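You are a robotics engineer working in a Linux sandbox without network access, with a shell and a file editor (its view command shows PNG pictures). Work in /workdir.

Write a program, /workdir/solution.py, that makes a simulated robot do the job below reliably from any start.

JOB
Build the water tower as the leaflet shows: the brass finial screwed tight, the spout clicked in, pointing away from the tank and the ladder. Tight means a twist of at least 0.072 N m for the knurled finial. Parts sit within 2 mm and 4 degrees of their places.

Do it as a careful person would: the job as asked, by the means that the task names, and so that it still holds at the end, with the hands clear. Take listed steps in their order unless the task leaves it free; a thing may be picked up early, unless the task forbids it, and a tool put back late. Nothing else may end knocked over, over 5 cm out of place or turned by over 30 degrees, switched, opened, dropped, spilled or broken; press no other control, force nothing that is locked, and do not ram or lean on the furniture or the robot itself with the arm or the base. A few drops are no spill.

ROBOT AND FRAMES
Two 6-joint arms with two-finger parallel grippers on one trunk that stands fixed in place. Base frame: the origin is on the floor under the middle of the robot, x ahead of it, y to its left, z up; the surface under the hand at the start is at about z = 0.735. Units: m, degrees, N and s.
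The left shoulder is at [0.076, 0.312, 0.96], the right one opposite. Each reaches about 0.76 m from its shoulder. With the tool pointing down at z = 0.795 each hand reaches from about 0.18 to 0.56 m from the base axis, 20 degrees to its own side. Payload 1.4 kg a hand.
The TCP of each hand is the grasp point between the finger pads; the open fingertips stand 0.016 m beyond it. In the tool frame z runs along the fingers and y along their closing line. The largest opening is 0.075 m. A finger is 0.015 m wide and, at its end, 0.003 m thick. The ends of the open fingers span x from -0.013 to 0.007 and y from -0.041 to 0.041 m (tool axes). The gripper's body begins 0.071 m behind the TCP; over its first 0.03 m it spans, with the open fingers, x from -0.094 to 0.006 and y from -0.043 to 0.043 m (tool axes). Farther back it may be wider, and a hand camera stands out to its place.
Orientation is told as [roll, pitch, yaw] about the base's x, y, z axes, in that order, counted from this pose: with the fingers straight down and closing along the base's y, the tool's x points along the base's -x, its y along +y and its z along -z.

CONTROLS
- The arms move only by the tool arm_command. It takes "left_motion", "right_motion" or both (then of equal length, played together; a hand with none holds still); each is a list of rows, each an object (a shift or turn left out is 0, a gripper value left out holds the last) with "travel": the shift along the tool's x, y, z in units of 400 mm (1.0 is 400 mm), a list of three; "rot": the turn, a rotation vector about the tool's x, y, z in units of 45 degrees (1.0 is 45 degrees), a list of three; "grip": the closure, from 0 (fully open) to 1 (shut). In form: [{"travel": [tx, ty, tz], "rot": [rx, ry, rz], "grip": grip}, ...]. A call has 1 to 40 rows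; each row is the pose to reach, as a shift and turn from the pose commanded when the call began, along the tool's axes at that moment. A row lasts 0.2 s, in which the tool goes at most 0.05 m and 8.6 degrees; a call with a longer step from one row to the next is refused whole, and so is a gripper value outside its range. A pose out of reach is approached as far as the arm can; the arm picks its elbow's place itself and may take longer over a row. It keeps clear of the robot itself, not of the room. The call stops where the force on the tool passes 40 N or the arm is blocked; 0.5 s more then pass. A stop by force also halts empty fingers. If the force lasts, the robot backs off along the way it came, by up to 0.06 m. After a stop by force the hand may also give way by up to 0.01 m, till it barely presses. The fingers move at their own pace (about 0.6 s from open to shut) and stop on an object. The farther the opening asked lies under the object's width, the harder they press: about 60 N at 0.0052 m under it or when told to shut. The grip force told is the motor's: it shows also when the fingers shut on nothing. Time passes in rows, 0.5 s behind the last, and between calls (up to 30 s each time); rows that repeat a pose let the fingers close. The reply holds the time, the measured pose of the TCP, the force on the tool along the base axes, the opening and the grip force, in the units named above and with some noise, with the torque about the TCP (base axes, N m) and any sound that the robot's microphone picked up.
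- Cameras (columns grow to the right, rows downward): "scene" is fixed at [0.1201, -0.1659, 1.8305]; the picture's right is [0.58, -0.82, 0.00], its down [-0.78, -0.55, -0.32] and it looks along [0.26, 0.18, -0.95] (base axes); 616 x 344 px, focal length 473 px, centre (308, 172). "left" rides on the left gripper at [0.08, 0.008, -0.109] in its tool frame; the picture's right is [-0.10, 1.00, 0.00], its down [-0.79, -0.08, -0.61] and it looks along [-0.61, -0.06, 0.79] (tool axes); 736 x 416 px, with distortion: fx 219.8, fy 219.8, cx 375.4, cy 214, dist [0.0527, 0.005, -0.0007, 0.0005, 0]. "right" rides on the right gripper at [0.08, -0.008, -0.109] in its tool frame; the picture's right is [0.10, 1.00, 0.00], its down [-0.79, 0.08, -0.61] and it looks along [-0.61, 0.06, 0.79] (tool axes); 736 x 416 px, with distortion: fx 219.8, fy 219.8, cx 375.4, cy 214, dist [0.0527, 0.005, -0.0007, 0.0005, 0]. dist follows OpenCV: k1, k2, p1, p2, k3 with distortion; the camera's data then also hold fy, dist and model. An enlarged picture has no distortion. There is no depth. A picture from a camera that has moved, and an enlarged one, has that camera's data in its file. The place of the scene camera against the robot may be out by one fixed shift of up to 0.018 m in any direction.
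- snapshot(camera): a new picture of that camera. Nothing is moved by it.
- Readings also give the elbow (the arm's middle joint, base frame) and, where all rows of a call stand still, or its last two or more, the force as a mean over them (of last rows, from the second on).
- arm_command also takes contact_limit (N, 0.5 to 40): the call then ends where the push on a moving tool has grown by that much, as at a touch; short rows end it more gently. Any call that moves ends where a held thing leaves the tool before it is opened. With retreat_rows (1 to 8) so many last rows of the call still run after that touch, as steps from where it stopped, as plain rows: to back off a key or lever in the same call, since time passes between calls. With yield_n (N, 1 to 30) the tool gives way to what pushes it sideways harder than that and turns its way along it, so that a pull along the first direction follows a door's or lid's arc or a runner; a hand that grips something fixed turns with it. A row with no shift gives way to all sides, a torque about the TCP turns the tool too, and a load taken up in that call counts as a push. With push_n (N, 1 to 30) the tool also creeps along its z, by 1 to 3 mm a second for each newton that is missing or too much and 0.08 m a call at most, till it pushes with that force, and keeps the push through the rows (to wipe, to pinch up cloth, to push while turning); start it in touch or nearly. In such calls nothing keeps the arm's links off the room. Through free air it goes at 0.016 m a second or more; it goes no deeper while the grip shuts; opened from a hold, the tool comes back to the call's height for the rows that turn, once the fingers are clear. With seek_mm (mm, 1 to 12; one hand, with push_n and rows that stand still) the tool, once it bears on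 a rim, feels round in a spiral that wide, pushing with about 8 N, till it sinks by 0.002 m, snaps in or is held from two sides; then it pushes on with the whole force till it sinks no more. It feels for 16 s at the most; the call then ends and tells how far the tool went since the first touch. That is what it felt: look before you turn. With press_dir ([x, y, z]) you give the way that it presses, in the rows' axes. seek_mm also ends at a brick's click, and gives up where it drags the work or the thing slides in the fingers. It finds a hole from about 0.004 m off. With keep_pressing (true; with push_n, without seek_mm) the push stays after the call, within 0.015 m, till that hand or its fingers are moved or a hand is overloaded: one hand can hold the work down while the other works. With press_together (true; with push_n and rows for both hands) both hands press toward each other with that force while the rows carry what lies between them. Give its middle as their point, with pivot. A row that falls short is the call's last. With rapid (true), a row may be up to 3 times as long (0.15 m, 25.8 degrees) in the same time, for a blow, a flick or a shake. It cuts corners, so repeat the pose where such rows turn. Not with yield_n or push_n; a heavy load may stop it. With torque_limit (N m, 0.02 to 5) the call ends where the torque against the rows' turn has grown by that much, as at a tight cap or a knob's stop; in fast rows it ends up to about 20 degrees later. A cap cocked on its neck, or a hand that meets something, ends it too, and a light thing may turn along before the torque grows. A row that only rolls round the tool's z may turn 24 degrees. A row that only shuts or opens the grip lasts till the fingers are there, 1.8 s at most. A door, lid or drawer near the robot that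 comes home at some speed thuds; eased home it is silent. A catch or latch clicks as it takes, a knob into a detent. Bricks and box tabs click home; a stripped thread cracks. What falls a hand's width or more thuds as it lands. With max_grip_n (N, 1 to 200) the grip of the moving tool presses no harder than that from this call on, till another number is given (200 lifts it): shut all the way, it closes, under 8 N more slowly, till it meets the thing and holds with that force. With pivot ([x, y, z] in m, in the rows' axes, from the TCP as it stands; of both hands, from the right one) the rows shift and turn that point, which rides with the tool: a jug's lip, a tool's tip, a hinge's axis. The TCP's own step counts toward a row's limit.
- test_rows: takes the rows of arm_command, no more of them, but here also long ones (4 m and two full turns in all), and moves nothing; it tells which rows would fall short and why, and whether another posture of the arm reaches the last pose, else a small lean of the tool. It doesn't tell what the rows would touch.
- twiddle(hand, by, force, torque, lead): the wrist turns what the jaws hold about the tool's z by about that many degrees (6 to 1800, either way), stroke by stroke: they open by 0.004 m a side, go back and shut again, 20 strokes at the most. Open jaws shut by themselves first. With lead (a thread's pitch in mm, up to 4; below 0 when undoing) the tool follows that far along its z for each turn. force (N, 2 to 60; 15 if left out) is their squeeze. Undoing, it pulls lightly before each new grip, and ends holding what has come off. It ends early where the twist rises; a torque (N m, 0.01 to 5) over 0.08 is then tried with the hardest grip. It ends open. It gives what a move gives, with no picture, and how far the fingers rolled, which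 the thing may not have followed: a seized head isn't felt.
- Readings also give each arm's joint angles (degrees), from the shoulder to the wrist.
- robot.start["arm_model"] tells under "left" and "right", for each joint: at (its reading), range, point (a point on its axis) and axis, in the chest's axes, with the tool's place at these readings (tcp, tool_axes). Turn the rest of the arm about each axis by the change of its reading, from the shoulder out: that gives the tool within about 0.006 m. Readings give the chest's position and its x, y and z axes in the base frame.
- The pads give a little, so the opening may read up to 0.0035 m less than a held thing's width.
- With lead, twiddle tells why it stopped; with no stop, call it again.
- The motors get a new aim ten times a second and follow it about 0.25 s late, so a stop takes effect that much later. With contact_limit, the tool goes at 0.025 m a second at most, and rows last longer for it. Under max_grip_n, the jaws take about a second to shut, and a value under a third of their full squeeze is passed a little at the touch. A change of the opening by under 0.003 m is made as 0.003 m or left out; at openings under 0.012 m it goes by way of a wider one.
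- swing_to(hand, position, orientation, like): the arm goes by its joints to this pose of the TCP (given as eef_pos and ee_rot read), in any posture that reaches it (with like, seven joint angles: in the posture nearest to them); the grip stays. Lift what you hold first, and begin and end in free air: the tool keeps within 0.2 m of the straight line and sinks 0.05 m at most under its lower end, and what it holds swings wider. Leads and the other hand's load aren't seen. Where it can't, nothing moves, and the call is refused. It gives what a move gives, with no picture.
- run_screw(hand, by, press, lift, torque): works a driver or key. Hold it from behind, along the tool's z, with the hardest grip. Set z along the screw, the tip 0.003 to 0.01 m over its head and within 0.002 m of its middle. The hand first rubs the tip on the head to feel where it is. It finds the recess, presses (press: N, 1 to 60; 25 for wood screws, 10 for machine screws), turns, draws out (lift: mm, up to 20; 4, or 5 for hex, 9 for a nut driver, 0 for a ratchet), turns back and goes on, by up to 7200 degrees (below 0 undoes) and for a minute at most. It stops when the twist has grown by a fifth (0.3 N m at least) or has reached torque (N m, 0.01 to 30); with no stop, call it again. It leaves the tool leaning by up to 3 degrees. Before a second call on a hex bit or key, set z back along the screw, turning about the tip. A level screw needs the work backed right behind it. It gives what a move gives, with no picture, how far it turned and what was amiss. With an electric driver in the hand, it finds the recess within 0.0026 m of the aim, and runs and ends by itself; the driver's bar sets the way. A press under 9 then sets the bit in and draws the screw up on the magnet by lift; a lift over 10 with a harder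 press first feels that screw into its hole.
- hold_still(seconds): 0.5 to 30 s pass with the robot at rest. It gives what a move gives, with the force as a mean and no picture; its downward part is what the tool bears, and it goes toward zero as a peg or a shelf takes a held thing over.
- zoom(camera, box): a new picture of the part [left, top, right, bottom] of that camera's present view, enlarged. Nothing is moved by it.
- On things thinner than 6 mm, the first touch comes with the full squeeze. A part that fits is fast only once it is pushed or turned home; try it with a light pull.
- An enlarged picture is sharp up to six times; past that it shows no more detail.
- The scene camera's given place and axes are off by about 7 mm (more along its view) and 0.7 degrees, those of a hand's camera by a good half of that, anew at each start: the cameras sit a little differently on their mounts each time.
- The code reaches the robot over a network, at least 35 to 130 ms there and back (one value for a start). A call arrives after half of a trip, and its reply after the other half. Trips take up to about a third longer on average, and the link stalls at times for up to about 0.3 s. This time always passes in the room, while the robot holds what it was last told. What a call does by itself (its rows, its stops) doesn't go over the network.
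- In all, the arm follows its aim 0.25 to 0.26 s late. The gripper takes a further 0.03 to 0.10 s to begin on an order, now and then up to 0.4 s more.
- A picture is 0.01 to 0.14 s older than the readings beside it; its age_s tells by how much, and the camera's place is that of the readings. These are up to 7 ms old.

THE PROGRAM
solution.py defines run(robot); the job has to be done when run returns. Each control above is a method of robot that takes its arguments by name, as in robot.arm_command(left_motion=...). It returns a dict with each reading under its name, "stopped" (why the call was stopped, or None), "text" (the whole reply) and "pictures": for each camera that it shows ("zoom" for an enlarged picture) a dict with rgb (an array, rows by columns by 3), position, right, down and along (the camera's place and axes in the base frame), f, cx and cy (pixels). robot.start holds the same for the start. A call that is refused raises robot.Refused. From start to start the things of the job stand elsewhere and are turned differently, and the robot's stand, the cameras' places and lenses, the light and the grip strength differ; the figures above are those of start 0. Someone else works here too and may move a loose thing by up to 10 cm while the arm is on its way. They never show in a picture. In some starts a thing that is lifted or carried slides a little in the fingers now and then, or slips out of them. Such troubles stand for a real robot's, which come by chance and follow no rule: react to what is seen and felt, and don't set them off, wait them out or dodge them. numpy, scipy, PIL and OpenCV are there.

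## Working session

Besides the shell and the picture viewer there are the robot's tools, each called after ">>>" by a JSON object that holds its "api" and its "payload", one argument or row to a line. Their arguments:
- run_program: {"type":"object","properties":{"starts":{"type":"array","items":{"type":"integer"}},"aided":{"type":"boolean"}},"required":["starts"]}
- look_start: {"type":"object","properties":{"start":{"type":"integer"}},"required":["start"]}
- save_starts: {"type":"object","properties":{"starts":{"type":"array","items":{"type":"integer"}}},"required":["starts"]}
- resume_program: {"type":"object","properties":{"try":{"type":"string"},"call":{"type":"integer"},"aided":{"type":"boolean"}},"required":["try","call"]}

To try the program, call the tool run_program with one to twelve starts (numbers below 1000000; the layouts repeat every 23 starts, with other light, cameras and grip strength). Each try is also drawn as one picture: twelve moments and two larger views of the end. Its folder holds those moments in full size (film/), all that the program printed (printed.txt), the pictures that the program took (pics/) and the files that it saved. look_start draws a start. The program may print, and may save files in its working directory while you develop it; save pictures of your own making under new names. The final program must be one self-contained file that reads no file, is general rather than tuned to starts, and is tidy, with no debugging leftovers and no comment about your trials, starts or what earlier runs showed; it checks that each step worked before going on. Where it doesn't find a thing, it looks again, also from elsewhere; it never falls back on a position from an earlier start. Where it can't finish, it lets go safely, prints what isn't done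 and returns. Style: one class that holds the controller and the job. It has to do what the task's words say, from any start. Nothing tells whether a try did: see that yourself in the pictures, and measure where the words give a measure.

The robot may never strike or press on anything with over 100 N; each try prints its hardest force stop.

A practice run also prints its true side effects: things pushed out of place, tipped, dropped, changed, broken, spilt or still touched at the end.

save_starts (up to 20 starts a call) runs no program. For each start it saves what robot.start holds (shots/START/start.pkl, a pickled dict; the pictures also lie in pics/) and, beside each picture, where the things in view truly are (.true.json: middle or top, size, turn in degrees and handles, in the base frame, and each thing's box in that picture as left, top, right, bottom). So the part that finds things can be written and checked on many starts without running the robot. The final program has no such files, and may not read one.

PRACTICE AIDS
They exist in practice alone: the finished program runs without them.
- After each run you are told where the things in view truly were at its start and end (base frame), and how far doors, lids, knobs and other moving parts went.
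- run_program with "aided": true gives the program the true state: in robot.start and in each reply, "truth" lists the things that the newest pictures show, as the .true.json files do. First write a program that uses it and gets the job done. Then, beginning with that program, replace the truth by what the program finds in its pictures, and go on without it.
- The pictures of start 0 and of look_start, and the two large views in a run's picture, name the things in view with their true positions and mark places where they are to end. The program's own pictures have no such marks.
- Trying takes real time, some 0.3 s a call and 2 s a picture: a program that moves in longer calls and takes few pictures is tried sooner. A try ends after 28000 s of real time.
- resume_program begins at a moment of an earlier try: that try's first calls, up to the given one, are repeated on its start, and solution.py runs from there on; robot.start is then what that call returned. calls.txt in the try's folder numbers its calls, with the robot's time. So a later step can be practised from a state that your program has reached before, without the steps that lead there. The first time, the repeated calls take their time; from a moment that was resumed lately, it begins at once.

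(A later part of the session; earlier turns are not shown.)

```bash
cd /workdir && cat src/c_vision.py src/d_arm.py src/e_models.py
```

```text
# ---------------------------------------------------------------- pictures

SWELLING = 0.5


def lens(picture):
    """A picture with its optics; 'eye' is the camera's pose as the robot reads it."""
    dist = picture.get("dist")
    axes = square_up(np.c_[picture["right"], picture["down"], picture["along"]])
    return SimpleNamespace(image=cv2.GaussianBlur(picture["rgb"].astype(np.float32), (0, 0), 0.6),
                           size=np.array(picture["rgb"].shape[1::-1]), eye=pose(axes, picture["position"]),
                           f=np.array([picture["f"], picture.get("fy", picture["f"])]),
                           centre=np.array([picture["cx"], picture["cy"]]) - 0.5,
                           dist=np.zeros(5) if dist is None else np.array(dist, float))


def project(view, points):
    """Pixels of points given in the camera's frame."""
    flat = points[..., :2] / np.maximum(points[..., 2:], 1e-4)
    if view.dist.any():
        k1, k2, p1, p2, k3 = view.dist
        x, y = flat[..., 0], flat[..., 1]
        r2 = x * x + y * y
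        gain = 1 + r2 * (k1 + r2 * (k2 + r2 * k3))
        flat = np.stack([x * gain + 2 * p1 * x * y + p2 * (r2 + 2 * x * x),
                         y * gain + p1 * (r2 + 2 * y * y) + 2 * p2 * x * y], -1)
    return flat * view.f + view.centre


def sight(view, pixels):
    """Directions of pixels in the camera's frame."""
    pixels = np.atleast_2d(pixels).astype(float)
    rays = np.c_[(pixels - view.centre) / view.f, np.ones(len(pixels))]
    for _ in range(25 if view.dist.any() else 0):
        rays[:, :2] += 0.6 * (pixels - project(view, rays)) / view.f
    return rays


def in_picture(view, pixels, border=0):
    return ((pixels >= border) & (pixels <= view.size - 1 - border)).all(-1)


def sample(image, pixels):
    grid = pixels.astype(np.float32)
    return cv2.remap(image, grid[..., 0], grid[..., 1], cv2.INTER_LINEAR, borderMode=cv2.BORDER_REPLICATE)


def outline(view, eye, things, blockers, limit=500, spacing=3.0):
    """Visible edge points of the things, each a (shape, pose), seen by a camera at 'eye'."""
    back = inv(eye)
    found = []
    for body, frame in things:
        toward = carry(inv(frame), eye[:3, 3]) - body.points
        toward = unit(toward)
        one, other = (toward * body.one).sum(1), (toward * body.other).sum(1)
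        rim = (one > 0) != (other > 0)
        keep = np.flatnonzero(rim | (body.crease & (np.minimum(one, other) > 0.05)))
        points = carry(frame, body.points[keep])
        local = carry(back, points)
        pixels = project(view, local)
        ahead = project(view, local + 1e-5 * body.tangents[keep] @ (back @ frame)[:3, :3].T) - pixels
        behind = np.where((one > other)[keep, None], body.other[keep], body.one[keep]) @ (back @ frame)[:3, :3].T
        normals = unit(ahead[:, ::-1] * (1, -1))
        normals *= np.where(((project(view, local + 1e-5 * behind) - pixels) * normals).sum(1) < 0, -1, 1)[:, None]
        length = np.linalg.norm(ahead, axis=1) * body.lengths[keep] / 1e-5
        seen = (local[:, 2] > 0.02) & in_picture(view, pixels, 3)
        found.append([a[seen] for a in (points, pixels, normals, length, rim[keep], body.paints[keep])])
    columns = [np.concatenate(c) for c in zip(*found)]
    for step, hide in ((max(spacing, columns[3].sum() / limit / 2.5), True), (None, False)):
        step = step or max(spacing, columns[3].sum() / limit)
        count = np.floor(np.cumsum(np.minimum(columns[3], step)) / step + 1e-6)
        columns[3] = np.maximum(columns[3], step)
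        columns = [c[np.diff(count, prepend=0) > 0] for c in columns]
        if hide:
            seen = ~hidden(columns[0], eye[:3, 3], [(b, f, 0.0) for b, f in things] + list(blockers))
            columns = [c[seen] for c in columns]
    return SimpleNamespace(points=columns[0], pixels=columns[1], normals=columns[2], rim=columns[4], paints=columns[5])


def edge_rates(view, eye, edges, centre):
    """How far each edge point moves along its normal, in pixels, per step about 'centre' and per pixel of swelling."""
    local = carry(inv(eye), edges.points)
    grad = np.stack([((project(view, local + 1e-6 * axis) - edges.pixels) * edges.normals).sum(1) / 1e-6
                     for axis in eye[:3, :3]], 1)
    return np.c_[grad, np.cross(edges.points - centre, grad), edges.rim]


def edge_candidates(view, edges, reach):
    """Offsets and strengths of the picture's edges along each point's normal."""
    offsets = np.arange(-reach - 4, reach + 5, dtype=float)
    line = edges.pixels[:, None] + offsets[None, :, None] * edges.normals[:, None]
    side = 1.5 * (edges.normals[:, ::-1] * (1, -1))[:, None]
    left, middle, right = (sample(view.image, line + k * side) for k in (-1, 0, 1))
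    colours = (left + middle + right) / 3
    across = np.linalg.norm(colours[:, 2:] - colours[:, :-2], axis=2) / 2
    along = np.linalg.norm(left - right, axis=2)[:, 1:-1] / 3
    level = 0.012 * colours[:, 1:-1].sum(2) + 2.0
    before, here, after = across[:, 2:-4], across[:, 3:-3], across[:, 4:-2]
    strength = here ** 2 / (here ** 2 + level[:, 3:-3] ** 2 + 9 * along[:, 3:-3] ** 2)
    strength *= (here > before) & (here >= after) & in_picture(view, line[:, 4:-4], 1)
    where = offsets[4:-4] + np.clip((after - before) / np.maximum(2 * (2 * here - before - after), 1e-6), -0.5, 0.5)
    best = np.argsort(-strength, axis=1)[:, :min(12, strength.shape[1])]
    return np.take_along_axis(where, best, 1), np.take_along_axis(strength, best, 1)


def settle(rates, where, strength, prior, start, widths):
    """Refines a step so that the points fall on picture edges; prior is (information, mean)."""
    step = start
    for width in widths:
        miss = where - (rates @ step)[:, None]
        likely = strength * np.exp(-0.5 * (miss / width) ** 2)
        share = likely / (likely.sum(1, keepdims=True) + 0.15)
        weight = share.sum(1) / max(width, 0.7) ** 2
        aim = (share * where).sum(1) / np.maximum(share.sum(1), 1e-9)
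        info = rates.T @ (rates * weight[:, None])
        step = np.linalg.solve(info + prior[0], rates.T @ (weight * aim) + prior[0] @ prior[1])
    hit = (strength * np.exp(-0.5 * ((where - (rates @ step)[:, None]) / widths[-1]) ** 2)).max(1)
    off = step - prior[1]
    return step, info, hit, np.log(hit + 0.15).sum() - 0.5 * off @ prior[0] @ off


def search(rates, where, strength, prior, reach, rng):
    """The best step found from many random starts under the prior."""
    grid = np.arange(-reach, reach + 1)
    width = max(1.5, reach / 12)
    table = np.log(0.15 + (strength[..., None] * np.exp(-0.5 * ((where[..., None] - grid) / width) ** 2)).max(1))
    rows = np.arange(len(rates))
    root = np.linalg.cholesky(np.linalg.inv(prior[0]))

    def scores(steps):
        index = np.clip(np.rint(steps @ rates.T).astype(int) + reach, 0, 2 * reach)
        off = steps - prior[1]
        return table[rows, index].sum(1) - 0.5 * ((off @ prior[0]) * off).sum(1)

    steps = prior[1] + rng.standard_normal((1500, 7)) * rng.uniform(0.2, 1.3, (1500, 1)) @ root.T
    for scale in (0.3, 0.12):
        steps = steps[np.argsort(-scores(steps))[:24]]
        steps = np.vstack([steps, np.repeat(steps, 40, 0) + scale * rng.standard_normal((960, 7)) @ root.T])
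    steps = np.vstack([steps[np.argsort(-scores(steps))[:48:4]], prior[1]])
    widths = np.geomspace(1.5 * width, 1.0, 7)
    return max((settle(rates, where, strength, prior, s, widths) for s in steps), key=lambda r: r[3])[0]


def fit(views, things, centre, cov, blockers=(), limit=450, widest=60):
    """Finds the common step of the things about 'centre' that lays their edges on those in the pictures.

    views: (picture, camera pose) pairs; cov: covariance of the step beforehand. Outlines may look a little swollen
    or shrunk, which is fitted too. Gives the motion (a pose), the information that the pictures add, the share of
    edge points matched and their number.
    """
    rng = np.random.default_rng(0)
    frame = home = pose(None, centre)
    known = block_diag(np.linalg.inv(cov), SWELLING ** -2)
    for stage in range(4):
        placed = [(body, frame @ inv(home) @ at) for body, at in things]
        seen = [(view, eye, outline(view, eye, placed, blockers, limit)) for view, eye in views]
        seen = [s for s in seen if len(s[2].points) >= 4]
        if not seen:
            return SimpleNamespace(motion=np.eye(4), info=np.zeros((6, 6)), share=0.0, count=0, cov=cov,
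                                   step=np.zeros(6), score=0.0)
        rates = np.vstack([edge_rates(view, eye, edges, frame[:3, 3]) for view, eye, edges in seen])
        scatter = np.sqrt(((rates[:, :6] @ cov) * rates[:, :6]).sum(1).max())
        reach = max(6, int(min(2.5 * scatter, widest)) // 3 ** stage)
        where, strength = map(np.vstack, zip(*(edge_candidates(view, edges, reach) for view, _, edges in seen)))
        prior = known, np.r_[gap(frame, home), 0]
        if stage == 0:
            step = search(rates, where, strength, prior, reach, rng)
        else:
            step, info, hit, _ = settle(rates, where, strength, prior, np.zeros(7),
                                        (3, 2.2, 1.6, 1.2, 1, 1) if stage == 1 else (1.3, 1, 0.8, 0.8, 0.8))
        frame = nudge(frame, step[:6])
    info *= min(1.0, 60 / max(hit.sum(), 1))
    info = info[:6, :6] - np.outer(info[6, :6], info[6, :6]) / (info[6, 6] + known[6, 6])
    return SimpleNamespace(motion=frame @ inv(home), info=info, share=float((hit > 0.25).mean()), count=len(hit),
                           cov=np.linalg.inv(info + known[:6, :6]), step=gap(home, frame), score=float(hit.mean()))
# ---------------------------------------------------------------- the arm's chain
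# Joint vectors and poses come in batches here: q is (n, 6), poses are (n, 4, 4).

JOINTS = [0, 1, 3, 4, 5, 6]
# How far the links may lie from their readings: mount (6), joint zeros (6), flange (6), sag under gravity (4).
FLAW_MEAN = np.r_[np.zeros(18), 0.5, 0.6, 5.0, 3.7] * DEG
FLAW_SIGMA = np.r_[np.full(3, 25 * MM), 1.2 * DEG, 1.2 * DEG, 2 * DEG, np.array([0.5, 0.7, 0.7, 3, 3, 3]) * DEG,
                   np.full(3, 0.7 * MM), np.full(3, 0.25 * DEG), np.array([0.25, 0.35, 1.5, 2]) * DEG]

STIFFNESS = np.array([400, 400, 300, 45, 30, 30])


def turns_about(axis, angles):
    cross = skew(axis)
    return np.eye(3) + np.sin(angles)[:, None, None] * cross + (1 - np.cos(angles))[:, None, None] * cross @ cross


def signed_angle(a, b, axis):
    return np.arctan2(np.cross(a, b) @ axis, (a * b).sum(-1) - (a @ axis) * (b @ axis))


def chain(model, chest):
    """The joint axes of one arm in the robot's frame."""
    points = np.array(model["point"])[JOINTS] + chest
    axes = unit(np.array(model["axis"])[JOINTS])
    home = pose(square_up(np.array(model["tool_axes"]).T), np.add(model["tcp"], chest))
    along = np.linalg.lstsq(np.c_[axes[4], -axes[5]], points[5] - points[4], rcond=None)[0]
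    return SimpleNamespace(points=points, axes=axes, home=home, wrist=points[4] + along[0] * axes[4],
                           at=np.array(model["at"])[JOINTS] * DEG, limits=np.array(model["range"])[JOINTS] * DEG)


def forward(links, q):
    """Tool poses, and the points and axes of the joints."""
    q = np.atleast_2d(q)
    turn, place = np.tile(np.eye(3), (len(q), 1, 1)), np.zeros((len(q), 3))
    points, axes = [], []
    for point, axis, angles in zip(links.points, links.axes, (q - links.at).T):
        points.append(turn @ point + place)
        axes.append(turn @ axis)
        turn = turn @ turns_about(axis, angles)
        place = points[-1] - turn @ point
    tools = np.tile(np.eye(4), (len(q), 1, 1))
    tools[:, :3, :3], tools[:, :3, 3] = turn, place
    return tools @ links.home, np.stack(points, 1), np.stack(axes, 1)


def backward(links, tools):
    """Joint angles for tool poses; NaN where the arm is too short."""
    motion = tools @ inv(links.home)
    points, axes = links.points, links.axes
    out = np.cross(axes[1], EZ)
    wrist = motion[:, :3, :3] @ links.wrist + motion[:, :3, 3] - points[0]
    yaw = signed_angle(out, wrist, axes[0])
    undo = turns_about(axes[0], -yaw)
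    turn = undo @ motion[:, :3, :3]
    pitch = signed_angle(axes[5], turn @ axes[5], axes[1])
    undo_pitch = turns_about(axes[1], -pitch)
    turn = undo_pitch @ turn
    reach = np.einsum("nij,nj->ni", undo, wrist) + points[0] - (links.wrist - points[3]) @ undo_pitch - points[1]
    upper, fore = points[2] - points[1], points[3] - points[2]
    a, b, c = np.linalg.norm(upper), np.linalg.norm(fore), np.linalg.norm(reach, axis=1)
    cosine = (c * c - a * a - b * b) / (2 * a * b)
    bend = np.arccos(np.where(np.abs(cosine) <= 1, cosine, np.nan))
    shoulder = signed_angle(upper, reach, axes[1]) - np.arctan2(b * np.sin(bend), a + b * np.cos(bend))
    elbow = bend - signed_angle(upper, fore, axes[1])
    q = links.at + np.c_[yaw, shoulder, elbow, pitch - shoulder - elbow, signed_angle(axes[5], turn @ axes[5], axes[4]),
                         -signed_angle(axes[4], axes[4] @ turn, axes[5])]
    middle = links.limits.mean(1)
    return middle + wrap(q - middle, 2 * np.pi)


def sag_loads(links, q):
    """Gravity's leverage on the four joints that give way under it."""
    tools, points, axes = forward(links, q)
    hand = points[:, 3] + 0.1 * tools[:, :3, 2]
    masses = [[(0.6, points[:, 2]), (1.0, points[:, 3]), (0.7, hand)], [(1.0, points[:, 3]), (0.7, hand)],
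              [(1.0, hand)], [(1.0, hand)]]
    return np.stack([sum(m * (np.cross(p - points[:, j], -EZ) * axes[:, j]).sum(1) for m, p in load)
                     for j, load in enumerate(masses, 1)], 1)


def link_angles(links, flaws, q):
    return q + flaws[6:12] + np.pad(sag_loads(links, q) * flaws[18:], ((0, 0), (1, 1)))


def mount_pose(links, flaws, stand):
    shoulder = pose(None, links.points[0])
    return nudge(stand @ shoulder, flaws[:6]) @ inv(shoulder)


def true_tools(links, flaws, stand, q):
    """Where the tool really is on the board for these joint readings; stand is the robot's pose on the board."""
    tools = forward(links, link_angles(links, flaws, np.atleast_2d(q)))[0]
    return mount_pose(links, flaws, stand) @ tools @ nudge(np.eye(4), flaws[12:18])


def joint_readings(links, flaws, stand, tools):
    """The joint readings at which the tool really has these poses on the board."""
    real = backward(links, inv(mount_pose(links, flaws, stand)) @ tools @ inv(nudge(np.eye(4), flaws[12:18])))
    q = real - flaws[6:12]
    return q + real - link_angles(links, flaws, q)


def gaps(frames, targets):
    turns = Rotation.from_matrix(targets[:, :3, :3] @ frames[:, :3, :3].transpose(0, 2, 1)).as_rotvec()
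    return np.c_[targets[:, :3, 3] - frames[:, :3, 3], turns]


def flaw_rates(links, flaws, stand, q, mount):
    """Poses of a camera at 'mount' on the tool, and their change with each flaw."""
    eyes = true_tools(links, flaws, stand, q) @ mount
    rates = [gaps(eyes, true_tools(links, flaws + 1e-5 * e, stand, q) @ mount) / 1e-5 for e in np.eye(len(flaws))]
    return eyes, np.stack(rates, 2)


def calibrate(links, flaws, stand, mount, sightings):
    """The flaws that best explain the sightings, each (joint readings, seen camera pose, covariance)."""
    q, seen, covs = (np.array(column) for column in zip(*sightings))
    trust = np.linalg.inv(covs + spread(0.45, 0.08))
    known = np.diag(FLAW_SIGMA ** -2.0)
    for round_ in range(4):
        eyes, rates = flaw_rates(links, flaws, stand, q, mount)
        miss = gaps(eyes, seen)
        doubt = np.einsum("ni,nij,nj->n", miss, trust, miss) if round_ else np.zeros(len(q))
        pulls = rates.transpose(0, 2, 1) @ trust / (1 + doubt / 25)[:, None, None]
        info = known + (pulls @ rates).sum(0)
        flaws = flaws + np.linalg.solve(info, np.einsum("nij,nj->i", pulls, miss) + known @ (FLAW_MEAN - flaws))
    return flaws, np.linalg.inv(info)
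# ---------------------------------------------------------------- the gripper and the kit
# The board's frame has its origin under the tower's rod, on the board's top. A part's frame is at its foot.

def finger(side):
    """One finger with its pad in the plane y = 0; only its outline as the hand camera sees it is drawn."""
    def section(z, thickness):
        rear, pad = -7.4 - 0.805 * (15.7 - z), 0.029 * (15.7 - z)
        return np.array([(6.2, pad, z), (rear, pad, z), (6.2, thickness, z), (rear, pad + 1.5, z)]) * (1, side, 1)
    tip, knee, root = section(15.7, 2.7), section(-11.2, 7.55), section(-50, 23.9)
    lines = [(tip[2], knee[2]), (knee[2], root[2]), (tip[0], tip[2]), (tip[0], tip[1]), (tip[1], (knee[1] + root[1]) / 2)]
    facing = np.array([0.6, 0, -0.8])
    plate = [(x, side * y, z) for x in (-90, 6.2) for y in (2, 24) for z in (-72, -62)]
    pieces = [hull(np.vstack(pair), "finger", drawn=False) for pair in ((tip, knee), (knee, root), (root, plate))]
    return shape(pieces, [(a * MM, b * MM, facing, facing, True) for a, b in lines])


def holder(x, y, wx, wy):
    return block((x - wx / 2 - 4.75, x + wx / 2 + 4.75), (y - wy / 2 - 4.75, y + wy / 2 + 4.75), (0, 6), "wood",
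                 [(x, y, wx + 1.7, wy + 1.7, 0)])


FINGERS = {side: finger(side) for side in (-1, 1)}
PALM = shape([block((-94, 6), 100, (-118, -68), "finger"), block((-84, -5), 80, (-260, -118), "finger")], spacing=50)
BOARD_FRAME = np.eye(4)
LEG_SEATS = [(21, 23), (21, -23), (-21, 23), (-21, -23)]
LEG_HOLDERS = [(25, 155 + 45 * k) for k in range(4)]
LADDER_HOLDER, SHAFT_HOLDER, SPOUT_HOLDER = (-55, 300), (-55, 150), (-55, 215)
ROD_TOP, THREAD_START = 155.7, 153.7
BASE = shape([block(96, 150, (0, 14), "turf", [(x, y, 13.5, 13.5, 8) for x, y in LEG_SEATS]
                    + [(0, 0, 18.5, 18.5, 8), (0, -59, 16.5, 8.5, 8)])]
             + turned([(1.95, 8), (1.95, ROD_TOP - 1), (1.15, ROD_TOP)], "brass", 16))
FITTINGS = shape([block(sorted((s * 48.6, s * 56.6)), 90, (0, 5), "wood") for s in (-1, 1)]
                 + [block(48, sorted((s * 75.6, s * 83.6)), (0, 5), "wood") for s in (-1, 1)]
                 + [holder(x, y, 13, 13) for x, y in LEG_HOLDERS]
                 + [holder(*LADDER_HOLDER, 16, 8), holder(*SHAFT_HOLDER, 18, 18), holder(*SPOUT_HOLDER, 12, 12)])
BOARD = shape([block((-165, 355), 760, (-9, 0), "board")], spacing=8)
LEAFLET = shape([hull([(x, y, z) for y in (-211, 211) for x, z in ((154, 0), (350, 0), (350, 266), (344, 266))], "paper")],
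                spacing=8)


def plug(wx, wy, top, paint, bore=None):
    """A box on a slightly narrower nose, with a square bore down its middle if one is given."""
    return [block(wx - 2, wy - 2, (0, 1), paint), block(wx, wy, (1, top), paint, [(0, 0, bore, bore, 0)] if bore else ())]


SHAPES = {
    "shaft": shape(plug(18, 18, 62, "red", 5.4)),
    "leg": shape(plug(13, 13, 12, "grey") + [block(8.4, 8.4, (12, 62), "brown")]
                 + turned([(1.9, 62), (1.9, 65.7), (0.8, 68)], "brown", 12)),
    "deck": shape([block(58, 106, (0, 9), "tan", [(x, y, 5, 5, 0) for x, y in LEG_SEATS]
                         + [(0, 0, 5.4, 5.4, 0), (0, 43, 12.5, 12.5, 3)])]
                  + [block(sorted((s * 10, s * 29)), (-53, -50.5), (9, 14), "yellow") for s in (-1, 1)]),
    "tank": shape(turned([(27, 0), (27, 50)], "red"), ring(2.7, 50)),
    "roof": shape(turned([(29.5, 0), (29.5, 8), (4, 20)], "green"), ring(2.7, 20)),
    "finial": shape(turned([(7, 0), (7.45, 1), (7.45, 10), (7, 11), (2.9, 13.1), (4.5, 16), (4.5, 17.7), (1.95, 20.2),
                            (0.45, 25.1)], "brass", 20), spacing=0.6),
    "ladder": shape(plug(16, 8, 12, "grey")
                    + [block(sorted((s * 5.4, s * 7)), 3, (12, 92), "white") for s in (-1, 1)]),
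    "spout": shape(plug(12, 12, 24, "black") + tube((0, 0, 24), (0, 0, 47), 1.95, "black")
                   + tube((0, 4, 17.8), (0, 32, 28.8), 2.35, "white") + tube((0, 31, 30.3), (0, 34, 21.8), 2.35, "white"),
                   spacing=0.7),
}
```

```bash
cd /workdir && cat src/f_plan.py src/g_find.py
```

```text
# ---------------------------------------------------------------- grasps and resting poses

def leaning(azimuth, tilt):
    """A tool pose whose fingers lean from straight down by 'tilt' toward 'azimuth', with the camera trailing."""
    return spin(EZ, azimuth) @ spin(EY, -tilt) @ pose(DOWN)


def bite(face, tool):
    """How far within the pads' outline the best covered of these points lies, in millimetres."""
    x, _, z = carry(inv(tool), face).T / MM
    return np.min([15.7 - z, 6.2 - x, 0.78 * (x + 7.4 + 0.805 * (15.7 - z))], axis=0).max()


def grasps(azimuths, width, face, heights, tilts, depths, penalty=0.0):
    """Tool poses in a part's frame, each with the part's width between the pads, the face gripped and a cost.

    The face is given by its breadth, its lowest and its highest point, in millimetres.
    """
    grid = np.array(list(itertools.product(np.linspace(-0.5, 0.5, 5) * face[0], [0], np.linspace(*face[1:], 25)))) * MM
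    out = []
    for azimuth, height, tilt, depth in itertools.product(azimuths, heights, tilts, depths):
        tool = shift(z=height * MM) @ leaning(0, tilt) @ shift((0.3 * depth - 0.5) * MM, 0, (depth - 15.7) * MM)
        firmness = bite(grid, tool)
        cost = penalty + 8 * np.exp(-firmness / 1.8) + 0.012 * (height - heights[0]) + 0.003 * abs(tilt - 25)
        if firmness > 3:
            out.append((spin(EZ, azimuth) @ tool, width * MM, carry(spin(EZ, azimuth), grid), cost + 0.02 * max(9 - depth, 0)))
    return out


def resting(body, turn):
    """The part, turned like this, resting on the plane z = 0 with its middle over the origin."""
    middle = carry(turn, body.middle)
    return shift(-middle[0], -middle[1], -carry(turn, body.corners)[:, 2].min()) @ turn


def kind(name, symmetry, choices, turns, paints):
    body = SHAPES[name]
    low, high = body.corners.min(0) / MM, body.corners.max(0) / MM
    tools, widths, faces, costs = (np.array(column) for column in zip(*choices))
    return SimpleNamespace(name=name, body=body, skin=skin(body), box=block(*zip(low, high), "any", drawn=False),
                           symmetry=symmetry, twins=np.array([spin(EZ, 360 * k / symmetry) for k in range(symmetry)]),
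                           grasps=tools, widths=widths, faces=faces, costs=costs, paints=paints,
                           rests=[resting(body, turn) for turn in turns])


UPRIGHT, PRONE, SUPINE = np.eye(4), spin(EY, 90), spin(EY, -90)
ROUND = 24
STEEP, ASLANT, ANY_TILT = range(-30, 70, 10), range(-100, 100, 5), range(-140, 150, 10)
KINDS = {k.name: k for k in [
    kind("shaft", 4, grasps([0], 18, (18, 1, 62), (40, 50), ASLANT, (5, 12)), [UPRIGHT, PRONE], ["red"]),
    kind("leg", 4, grasps([0], 8.4, (8.4, 12, 62), (28, 36, 44, 52), ASLANT, (4, 9)), [UPRIGHT, PRONE], ["brown", "grey"]),
    kind("deck", 1, grasps([90, -90], 58, (24, 0, 9), (5,), STEEP, (-1, 0, 1.5, 3, 7)), [UPRIGHT], ["tan", "yellow"]),
    kind("tank", ROUND, grasps([0], 54, (6, 0, 50), (25, 36), ASLANT[::2], (12,)), [UPRIGHT, PRONE], ["red"]),
    kind("roof", ROUND, grasps([0], 59, (6, 0, 8), (5,), STEEP, (-1.5, -0.7, 0, 1, 2, 3)), [UPRIGHT], ["green"]),
    kind("finial", ROUND, grasps([0], 15, (1, 1, 10), (5, 8), ANY_TILT, (1, 3, 5)), [UPRIGHT, PRONE], ["brass"]),
    kind("ladder", 2, grasps([90], 14, (3, 12, 92), (28, 40, 55), ASLANT[::2], (4, 9))
         + grasps([0], 3, (14, 12, 92), (28, 45, 65, 86), ASLANT[::2], (4, 9), 0.5), [UPRIGHT, spin(EX, 90)], ["white", "grey"]),
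    kind("spout", 1, grasps([90, -90], 12, (12, 1, 24), (17,), range(-30, 90, 10), (2, 5))
         + grasps([0, 180], 3.9, (0, 24, 47), (37,), range(-130, 135, 5), (0.3, 1, 2, 3, 4.5), 0.5), [PRONE, SUPINE, UPRIGHT], ["black", "white"]),
]}


# ---------------------------------------------------------------- clearance

# Convex pieces of the hand in the tool's frame, each with the extra room that it should be given.
HAND_BODY = [(block((-94, 6), 90, (-98, -68), "any", drawn=False), 2 * MM),
             (block((-92, -70), 30, (-118, -98), "any", drawn=False), 3 * MM),
             (block((-76, -13), 62, (-205, -98), "any", drawn=False), 3 * MM),
             (block((-13, 85), 24, (-138, -126), "any", drawn=False), 2 * MM),
             (moved(block(25, 41, (-26, 0), "any", drawn=False), shift(0.08, 0, -0.109) @ spin(EY, -38)), 2 * MM)]
HAND_SPACE = hull([(x, side * y, z) for xs, y, z in (((-22, 18), 52, 28), ((-106, 115), 74, -62), ((-106, 115), 60, -160),
                                                      ((-95, 10), 55, -250)) for x in xs for side in (-1, 1)], "any", drawn=False)
PEDESTAL = block((-300, 178), 900, (700, 870), "any", drawn=False)
LINK_RADIUS = 45 * MM


def hand_solid(width, load=(), sides=(-1, 1)):
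    """The hand at this opening, with the pieces that it carries, as stacked planes and as corner points."""
    pieces = [(moved(p, shift(y=side * width / 2)), 0.0) for side in sides for p in FINGERS[side].pieces]
    pieces += HAND_BODY + [(p, 0.0) for p in load]
    return SimpleNamespace(planes=np.vstack([p.planes - (0, 0, 0, room) for p, room in pieces]),
                           starts=np.cumsum([0] + [len(p.planes) for p, _ in pieces[:-1]]),
                           corners=np.vstack([p.corners for p, _ in pieces]),
                           rooms=np.concatenate([np.full(len(p.corners), room) for p, room in pieces]))


def wall_clearance(solid, tools, walls):
    corners = solid.corners @ tools[:, :3, :3].transpose(0, 2, 1) + tools[:, None, :3, 3]
    return np.min([(depth_outside(planes, corners) - solid.rooms).min(1) for planes in walls], axis=0)


def point_clearance(solid, tool, points):
    local = (points - tool[:3, 3]) @ tool[:3, :3]
    low, high = solid.corners.min(0) - 20 * MM, solid.corners.max(0) + 20 * MM
    local = local[((local > low) & (local < high)).all(1)]
    if not len(local):
        return 20 * MM
    return np.maximum.reduceat(solid.planes[:, :3] @ local.T + solid.planes[:, 3:], solid.starts).min()


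def joint_room(links, q):
    """Degrees left to the nearest joint limit or to the stretched arm; negative out of reach."""
    upper, fore = np.diff(links.points[1:4], axis=0)
    bend = q[:, 2] - links.at[2] + signed_angle(upper, fore, links.axes[1])
    room = np.c_[q - links.limits[:, 0], links.limits[:, 1] - q, (bend - 12 * DEG) / 2].min(1) / DEG
    return np.nan_to_num(room, nan=-1.0)


def between(start, end, step, turn=4.0):
    """Poses on the straight way to 'end', at most 'step' metres and 'turn' degrees apart."""
    way = gap(start, end)
    count = int(np.ceil(max(np.linalg.norm(way[:3]) / step, np.linalg.norm(way[3:]) / (turn * DEG), 1)))
    return [nudge(start, way * (k + 1) / count) for k in range(count)]


def backed_off(tool, distance):
    """The tool drawn back along the fingers and upward."""
    away = EZ - tool[:3, 2]
    return shift(*(distance * unit(away - tool[:3, 1] * (away @ tool[:3, 1])))) @ tool


def tipped(frame, toward, lean, offset, height):
    """The frame leaned by some degrees and shifted by some millimetres toward a side, and raised."""
    return nudge(frame, np.r_[(offset * toward + height * EZ) * MM, np.cross(EZ, toward) * lean * DEG])


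def on_rod(frame):
    """Whether a part at this pose is threaded on the rod."""
    return np.linalg.norm(frame[:2, 3]) < 6 * MM and frame[2, 3] < (ROD_TOP + 1) * MM and frame[2, 2] > 0.9


BASE_SKIN, FITTINGS_SKIN, FINGERLESS = skin(BASE), skin(FITTINGS), hand_solid(0, sides=())
# The table beside the board holds other people's things.
CLUTTER = [block((-200, 600), (-1000, -520), (-9, 90), "any", drawn=False),
           block((130, 600), (430, 1000), (-9, 300), "any", drawn=False)]
JOINT_LEVERS = np.array([0.45, 0.45, 0.35, 0.22, 0.18, 0.12])
HOVER = 45 * MM
REGRASP_COST = 3.0


def resample(way, step):
    """Joint angles along a chain of straight joint moves, with the rough distance that the hand has gone."""
    marks = np.r_[0, np.cumsum(np.linalg.norm(np.diff(way, axis=0) * JOINT_LEVERS, axis=1) + 1e-9)]
    along = np.linspace(0, marks[-1], int(marks[-1] / step) + 2)
    return np.stack([np.interp(along, marks, column) for column in way.T], 1), along


def opening_for(width):
    return min(max(width + 7 * MM, 13 * MM), 75 * MM)


def standoff(station):
    """How far beside and above a station's way in the free travel ends."""
    return 8 * MM if station.pose[2, 3] + station.rise > ROD_TOP * MM else 35 * MM


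def settled(part_kind, frame):
    """The pose, spun about a lying round part's own axis so that its y axis is level."""
    if part_kind.symmetry != ROUND or frame[2, 2] > 0.7:
        return frame
    return frame @ spin(EZ, np.arctan2(frame[2, 1], frame[2, 0]) / DEG)


def least_spun(part_kind, frame, like):
    """Among the poses that look the same as 'frame', the one nearest to 'like'."""
    turn = frame[:3, :3].T @ like[:3, :3]
    spun = np.arctan2(turn[1, 0] - turn[0, 1], turn[0, 0] + turn[1, 1]) / DEG
    period = 360 / part_kind.symmetry
    return frame @ spin(EZ, spun if part_kind.symmetry == ROUND else period * round(spun / period))


def free_places(points, part_kind, rest, yaws):
    """For each yaw and each patch of the board, the resting pose that is farthest from these points, and how far."""
    step, corner = 3 * MM, np.array([-0.165, -0.378])
    free = np.ones((106, 253), np.uint8)
    free[[0, -1]] = free[:, [0, -1]] = 0
    cells = np.clip(np.rint((points[:, :2] - corner) / step).astype(int), 0, np.subtract(free.shape, 1))
    free[cells[:, 0], cells[:, 1]] = 0
    distance = cv2.distanceTransform(free, cv2.DIST_L2, 5) * step
    for yaw in yaws:
        frame = spin(EZ, yaw) @ rest
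        cells = np.rint(carry(frame, part_kind.skin)[:, :2] / step).astype(np.int32)
        half = np.abs(cells).max()
        footprint = np.zeros((2 * half + 1,) * 2, np.uint8)
        cv2.fillConvexPoly(footprint, cv2.convexHull(cells[:, ::-1] + half), 1)
        room = cv2.erode(distance, footprint)
        for i, j in itertools.product(range(0, 104, 26), range(0, 252, 28)):
            patch = room[i:i + 26, j:j + 28]
            if patch.max() > 9 * MM:
                cell = np.add(np.unravel_index(patch.argmax(), patch.shape), (i, j))
                yield shift(*(corner + step * cell)) @ frame, patch.max()


def grasp_nodes(stations, twins, tools, widths):
    """Every grasp at every station that keeps the hand off the board: station, grasp, tool pose and cost."""
    local = (twins[:, None] @ tools).reshape(-1, 4, 4)
    grasp = np.tile(np.arange(len(tools)), len(twins))
    solids = {width: hand_solid(opening_for(width)) for width in set(widths)}
    usable, columns = {}, []
    for k, station in enumerate(stations):
        level = tuple(station.pose[2].round(5))
        if level not in usable:
            frames, height = station.pose @ local, np.zeros(len(local))
            floor = [np.array([[0, 0, 1, -ground(station.pose[:3, 3])]])]
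            for width, solid in solids.items():
                height[widths[grasp] == width] = wall_clearance(solid, frames[widths[grasp] == width], floor)
            lean, belly = np.abs(frames[:, 2, 1]), wall_clearance(FINGERLESS, frames, floor)
            chosen = np.flatnonzero((height > 0.6 * MM) & (lean < 0.3) & (frames[:, 2, 2] < 0.2))
            usable[level] = chosen, (3 * lean[chosen] + 2 * np.exp(-height[chosen] / (1.2 * MM))
                                     + 2 * np.exp(-belly[chosen] / (4 * MM)))
        chosen, cost = usable[level]
        columns.append((np.full(len(chosen), k), grasp[chosen], station.pose @ local[chosen], cost + station.cost))
    return SimpleNamespace(**dict(zip(("place", "grasp", "tools", "cost"), map(np.concatenate, zip(*columns)))))


def cheapest_chain(place, mode, cost, mode_costs, stations, held):
    """Nodes that alternately take and put the part, from station 1 (or the mode held) to station 0, and their cost."""
    left = np.r_[0.0, np.full(stations - 1, np.inf)]
    for _ in range(4 if stations > 2 else 1):
        put = cost + np.where(place == 1, np.inf, left[place])
        carried = np.full(len(mode_costs), np.inf)
        np.minimum.at(carried, mode, put)
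        take = np.where(mode == held, np.inf, cost + (carried + mode_costs)[mode])
        np.minimum.at(left, place, take)
    total = left[1] if held < 0 else carried[held] + mode_costs[held]
    nodes, here, now = [], 1, held
    while np.isfinite(total) and here != 0:
        if now < 0:
            nodes.append(np.where(place == here, take, np.inf).argmin())
            now = mode[nodes[-1]]
        nodes.append(np.where(mode == now, put, np.inf).argmin())
        here, now = place[nodes[-1]], -1
    return nodes, total
# ---------------------------------------------------------------- finding things by colour and outline

# Ranges of log(red / green), log(blue / green) and log(green), all relative to the blue board.
PAINTS = {"red": ((0.60, -0.70, -2.5), (1.50, -0.10, 0.3)), "brown": ((0.35, -0.70, -2.2), (0.80, -0.25, -0.4)),
          "tan": ((0.34, -0.80, -1.4), (0.62, -0.42, 0.5)), "yellow": ((0.20, -2.50, -1.0), (0.60, -0.70, 0.8)),
          "green": ((-0.12, -0.36, -1.5), (0.14, -0.10, -0.1)), "brass": ((0.15, -2.50, -1.8), (0.65, -0.52, 0.9)),
          "black": ((0.08, -0.26, -2.2), (0.32, 0.02, -0.45)), "grey": ((0.12, -0.40, -1.0), (0.34, -0.10, 0.5)),
          "white": ((0.10, -0.28, -0.5), (0.32, -0.05, 0.9))}


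def bluish(colours):
    return np.abs(np.log(np.maximum(colours[..., 2], 1) / np.maximum(colours[..., 0], 1)) - 0.48) < 0.27


def locate_board(views, height):
    """Where the tower's rod stands in the robot's frame, from the blue in these pictures."""
    step = 6 * MM
    x, y = np.meshgrid(np.arange(0.0, 1.1, step), np.arange(-0.8, 0.8, step), indexing="ij")
    points = np.stack([x, y, 0 * x + height], -1)
    blue = np.zeros(x.shape, bool)
    for view in views:
        local = carry(inv(view.eye), points)
        pixels = project(view, local)
        blue |= (local[..., 2] > 0.05) & in_picture(view, pixels) & bluish(sample(view.image, pixels))
    low, high = BOARD.corners.min(0), BOARD.corners.max(0)
    u, v = np.meshgrid(*(np.arange(low[k] - 8 * step, high[k] + 8 * step, step) for k in (0, 1)), indexing="ij")
    board = (u > low[0]) & (u < high[0]) & (v > low[1]) & (v < high[1])
    covered = ((np.abs(u) < 0.048) & (np.abs(v) < 0.075)) | ((u > 0.154) & (np.abs(v) < 0.211))
    template = np.where(board & ~covered, 1.0, -1.0).astype(np.float32)
    match = cv2.matchTemplate(blue.astype(np.float32), template, cv2.TM_CCORR)
    i, j = np.unravel_index(match.argmax(), match.shape)
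    return np.array([x[i, j] - u[0, 0], y[i, j] - v[0, 0], height])


def board_tint(view, eye):
    """The board's colour in this picture, or None if too little of it shows."""
    points = np.mgrid[-0.15:0.15:0.012, -0.36:0.36:0.012, 0:1].reshape(3, -1).T
    local = carry(inv(eye), points)
    pixels = project(view, local)
    pixels = pixels[(local[:, 2] > 0.05) & in_picture(view, pixels)]
    colours = sample(view.image, pixels[None])[0] if len(pixels) else np.zeros((0, 3))
    colours = colours[bluish(colours)]
    return np.median(colours, axis=0) if len(colours) > 60 else None


def painted(view, tint, paints):
    logs = np.log(np.maximum(view.image, 3) / tint).astype(np.float32)
    tones = np.dstack([logs[..., 0] - logs[..., 1], logs[..., 2] - logs[..., 1], logs[..., 1]])
    return np.any([cv2.inRange(tones, *PAINTS[paint]) > 0 for paint in paints], axis=0)


def on_plane(view, eye, pixels, height):
    """Where the pixels' rays meet a level plane; rays that miss it end far off."""
    rays = sight(view, pixels) @ eye[:3, :3].T
    reach = (height - eye[2, 3]) / np.minimum(rays[:, 2], -1e-6)
    return eye[:3, 3] + rays * np.where(reach > 0, np.minimum(reach, 9.0), 9.0)[:, None]


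def ground(point):
    """Height of the board or the table under this point."""
    return 0.0 if point[0] > -0.168 and abs(point[1]) < 0.381 else -9 * MM


def unexplained(view, eye, mask, known, height):
    """The mask without the pixels that show known things or lie outside the work area."""
    out = np.zeros(mask.shape, bool)
    if len(rows):
        points = on_plane(view, eye, np.c_[columns, rows], height)
        keep = np.flatnonzero((np.abs(points[:, 0] - 0.04) < 0.225 + height) & (np.abs(points[:, 1]) < 0.5))
        keep = keep[~hidden(on_plane(view, eye, np.c_[columns, rows][keep], 0.0), eye[:3, 3], known)]
        out[rows[keep], columns[keep]] = True
    return out


def colour_spots(view, eye, tint, part_kind, known):
    """Places of patches in the part's main colour, each with how far its size is from the part's."""
    height = carry(part_kind.rests[0], part_kind.body.middle)[2]
    mask = unexplained(view, eye, painted(view, tint, part_kind.paints[:1]), known, height)
    mask = cv2.morphologyEx(mask.astype(np.uint8), cv2.MORPH_OPEN, np.ones((3, 3), np.uint8))
    mask = cv2.morphologyEx(mask, cv2.MORPH_CLOSE, np.ones((5, 5), np.uint8))
    _, _, stats, centres = cv2.connectedComponentsWithStats(mask)
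    spots = []
    for area, centre in zip(stats[1:, 4], centres[1:]):
        point = on_plane(view, eye, centre, height)[0]
        drawn = silhouette(view, eye, part_kind.body, shift(*point[:2]) @ part_kind.rests[0])
        ratio = area / max(drawn[0].sum(), 1)
        if 0.12 < ratio < 4:
            spots.append((point, abs(np.log(ratio / 0.8))))
    return spots


def silhouette(view, eye, body, frame, scale=1.0):
    """A mask of the thing as the camera sees it, and the pixel of the mask's corner."""
    local = inv(eye) @ frame
    outlines = [np.clip(project(view, carry(local, p.corners)), -2000, 2000) * scale for p in body.pieces]
    corner = np.floor(np.vstack(outlines).min(0))
    size = np.ceil(np.vstack(outlines).max(0) - corner).astype(int) + 1
    mask = np.zeros(size[::-1], np.uint8)
    for points in outlines:
        cv2.fillConvexPoly(mask, cv2.convexHull(((points - corner) * 8).astype(np.int32)), 1, shift=3)
    return mask, corner


def likely_poses(view, eye, tint, part_kind, spot, known, count=5):
    """Resting poses near the spot whose silhouettes best cover the part's colours, with the share covered."""
    body = part_kind.body
    size = np.ptp(body.corners, axis=0).max() * view.f[0] / np.linalg.norm(spot - eye[:3, 3])
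    scale, pad = min(1.0, 70 / size), 120
    colour = painted(view, tint, part_kind.paints)
    value = np.where(colour, 0.15, -1.0) + 0.85 * unexplained(view, eye, colour, known, spot[2])
    value = np.pad(cv2.resize(value.astype(np.float32), None, fx=scale, fy=scale, interpolation=cv2.INTER_AREA), pad,
                   constant_values=-0.3)
    reach, found = int(0.6 * size * scale) + 4, []
    for rest in part_kind.rests:
        period = 360 // part_kind.symmetry if rest[2, 2] > 0.9 else 360
        for yaw in range(0, period, 15):
            frame = shift(spot[0], spot[1], ground(spot)) @ spin(EZ, yaw) @ rest
            mask, corner = silhouette(view, eye, body, frame, scale)
            left, top = np.maximum(corner.astype(int) + pad - reach, 0)
            window = value[top:top + mask.shape[0] + 2 * reach, left:left + mask.shape[1] + 2 * reach]
            if window.shape[0] < mask.shape[0] or window.shape[1] < mask.shape[1]:
                continue
            _, best, _, at = cv2.minMaxLoc(cv2.matchTemplate(window, mask.astype(np.float32), cv2.TM_CCORR))
            middle = carry(frame, body.middle)
            pixel = project(view, carry(inv(eye), middle)) + (np.add(at, (left, top)) - pad - corner) / scale
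            moved_to = on_plane(view, eye, pixel, middle[2])[0]
            found.append((best, shift(*(moved_to - middle)) @ frame, 0.5 + 0.5 * best / mask.sum()))
    found.sort(key=lambda row: -row[0])
    return [(frame, share) for best, frame, share in found[:count] if best > 0.7 * found[0][0] and share > 0.55]


def fit_part(views, part_kind, frame, cov, blockers):
    """The fit of one part near this pose, with the pose that it gives."""
    found = fit(views, [(part_kind.body, frame)], carry(frame, part_kind.body.middle), cov, blockers, limit=320)
    found.pose = found.motion @ frame
    return found
```

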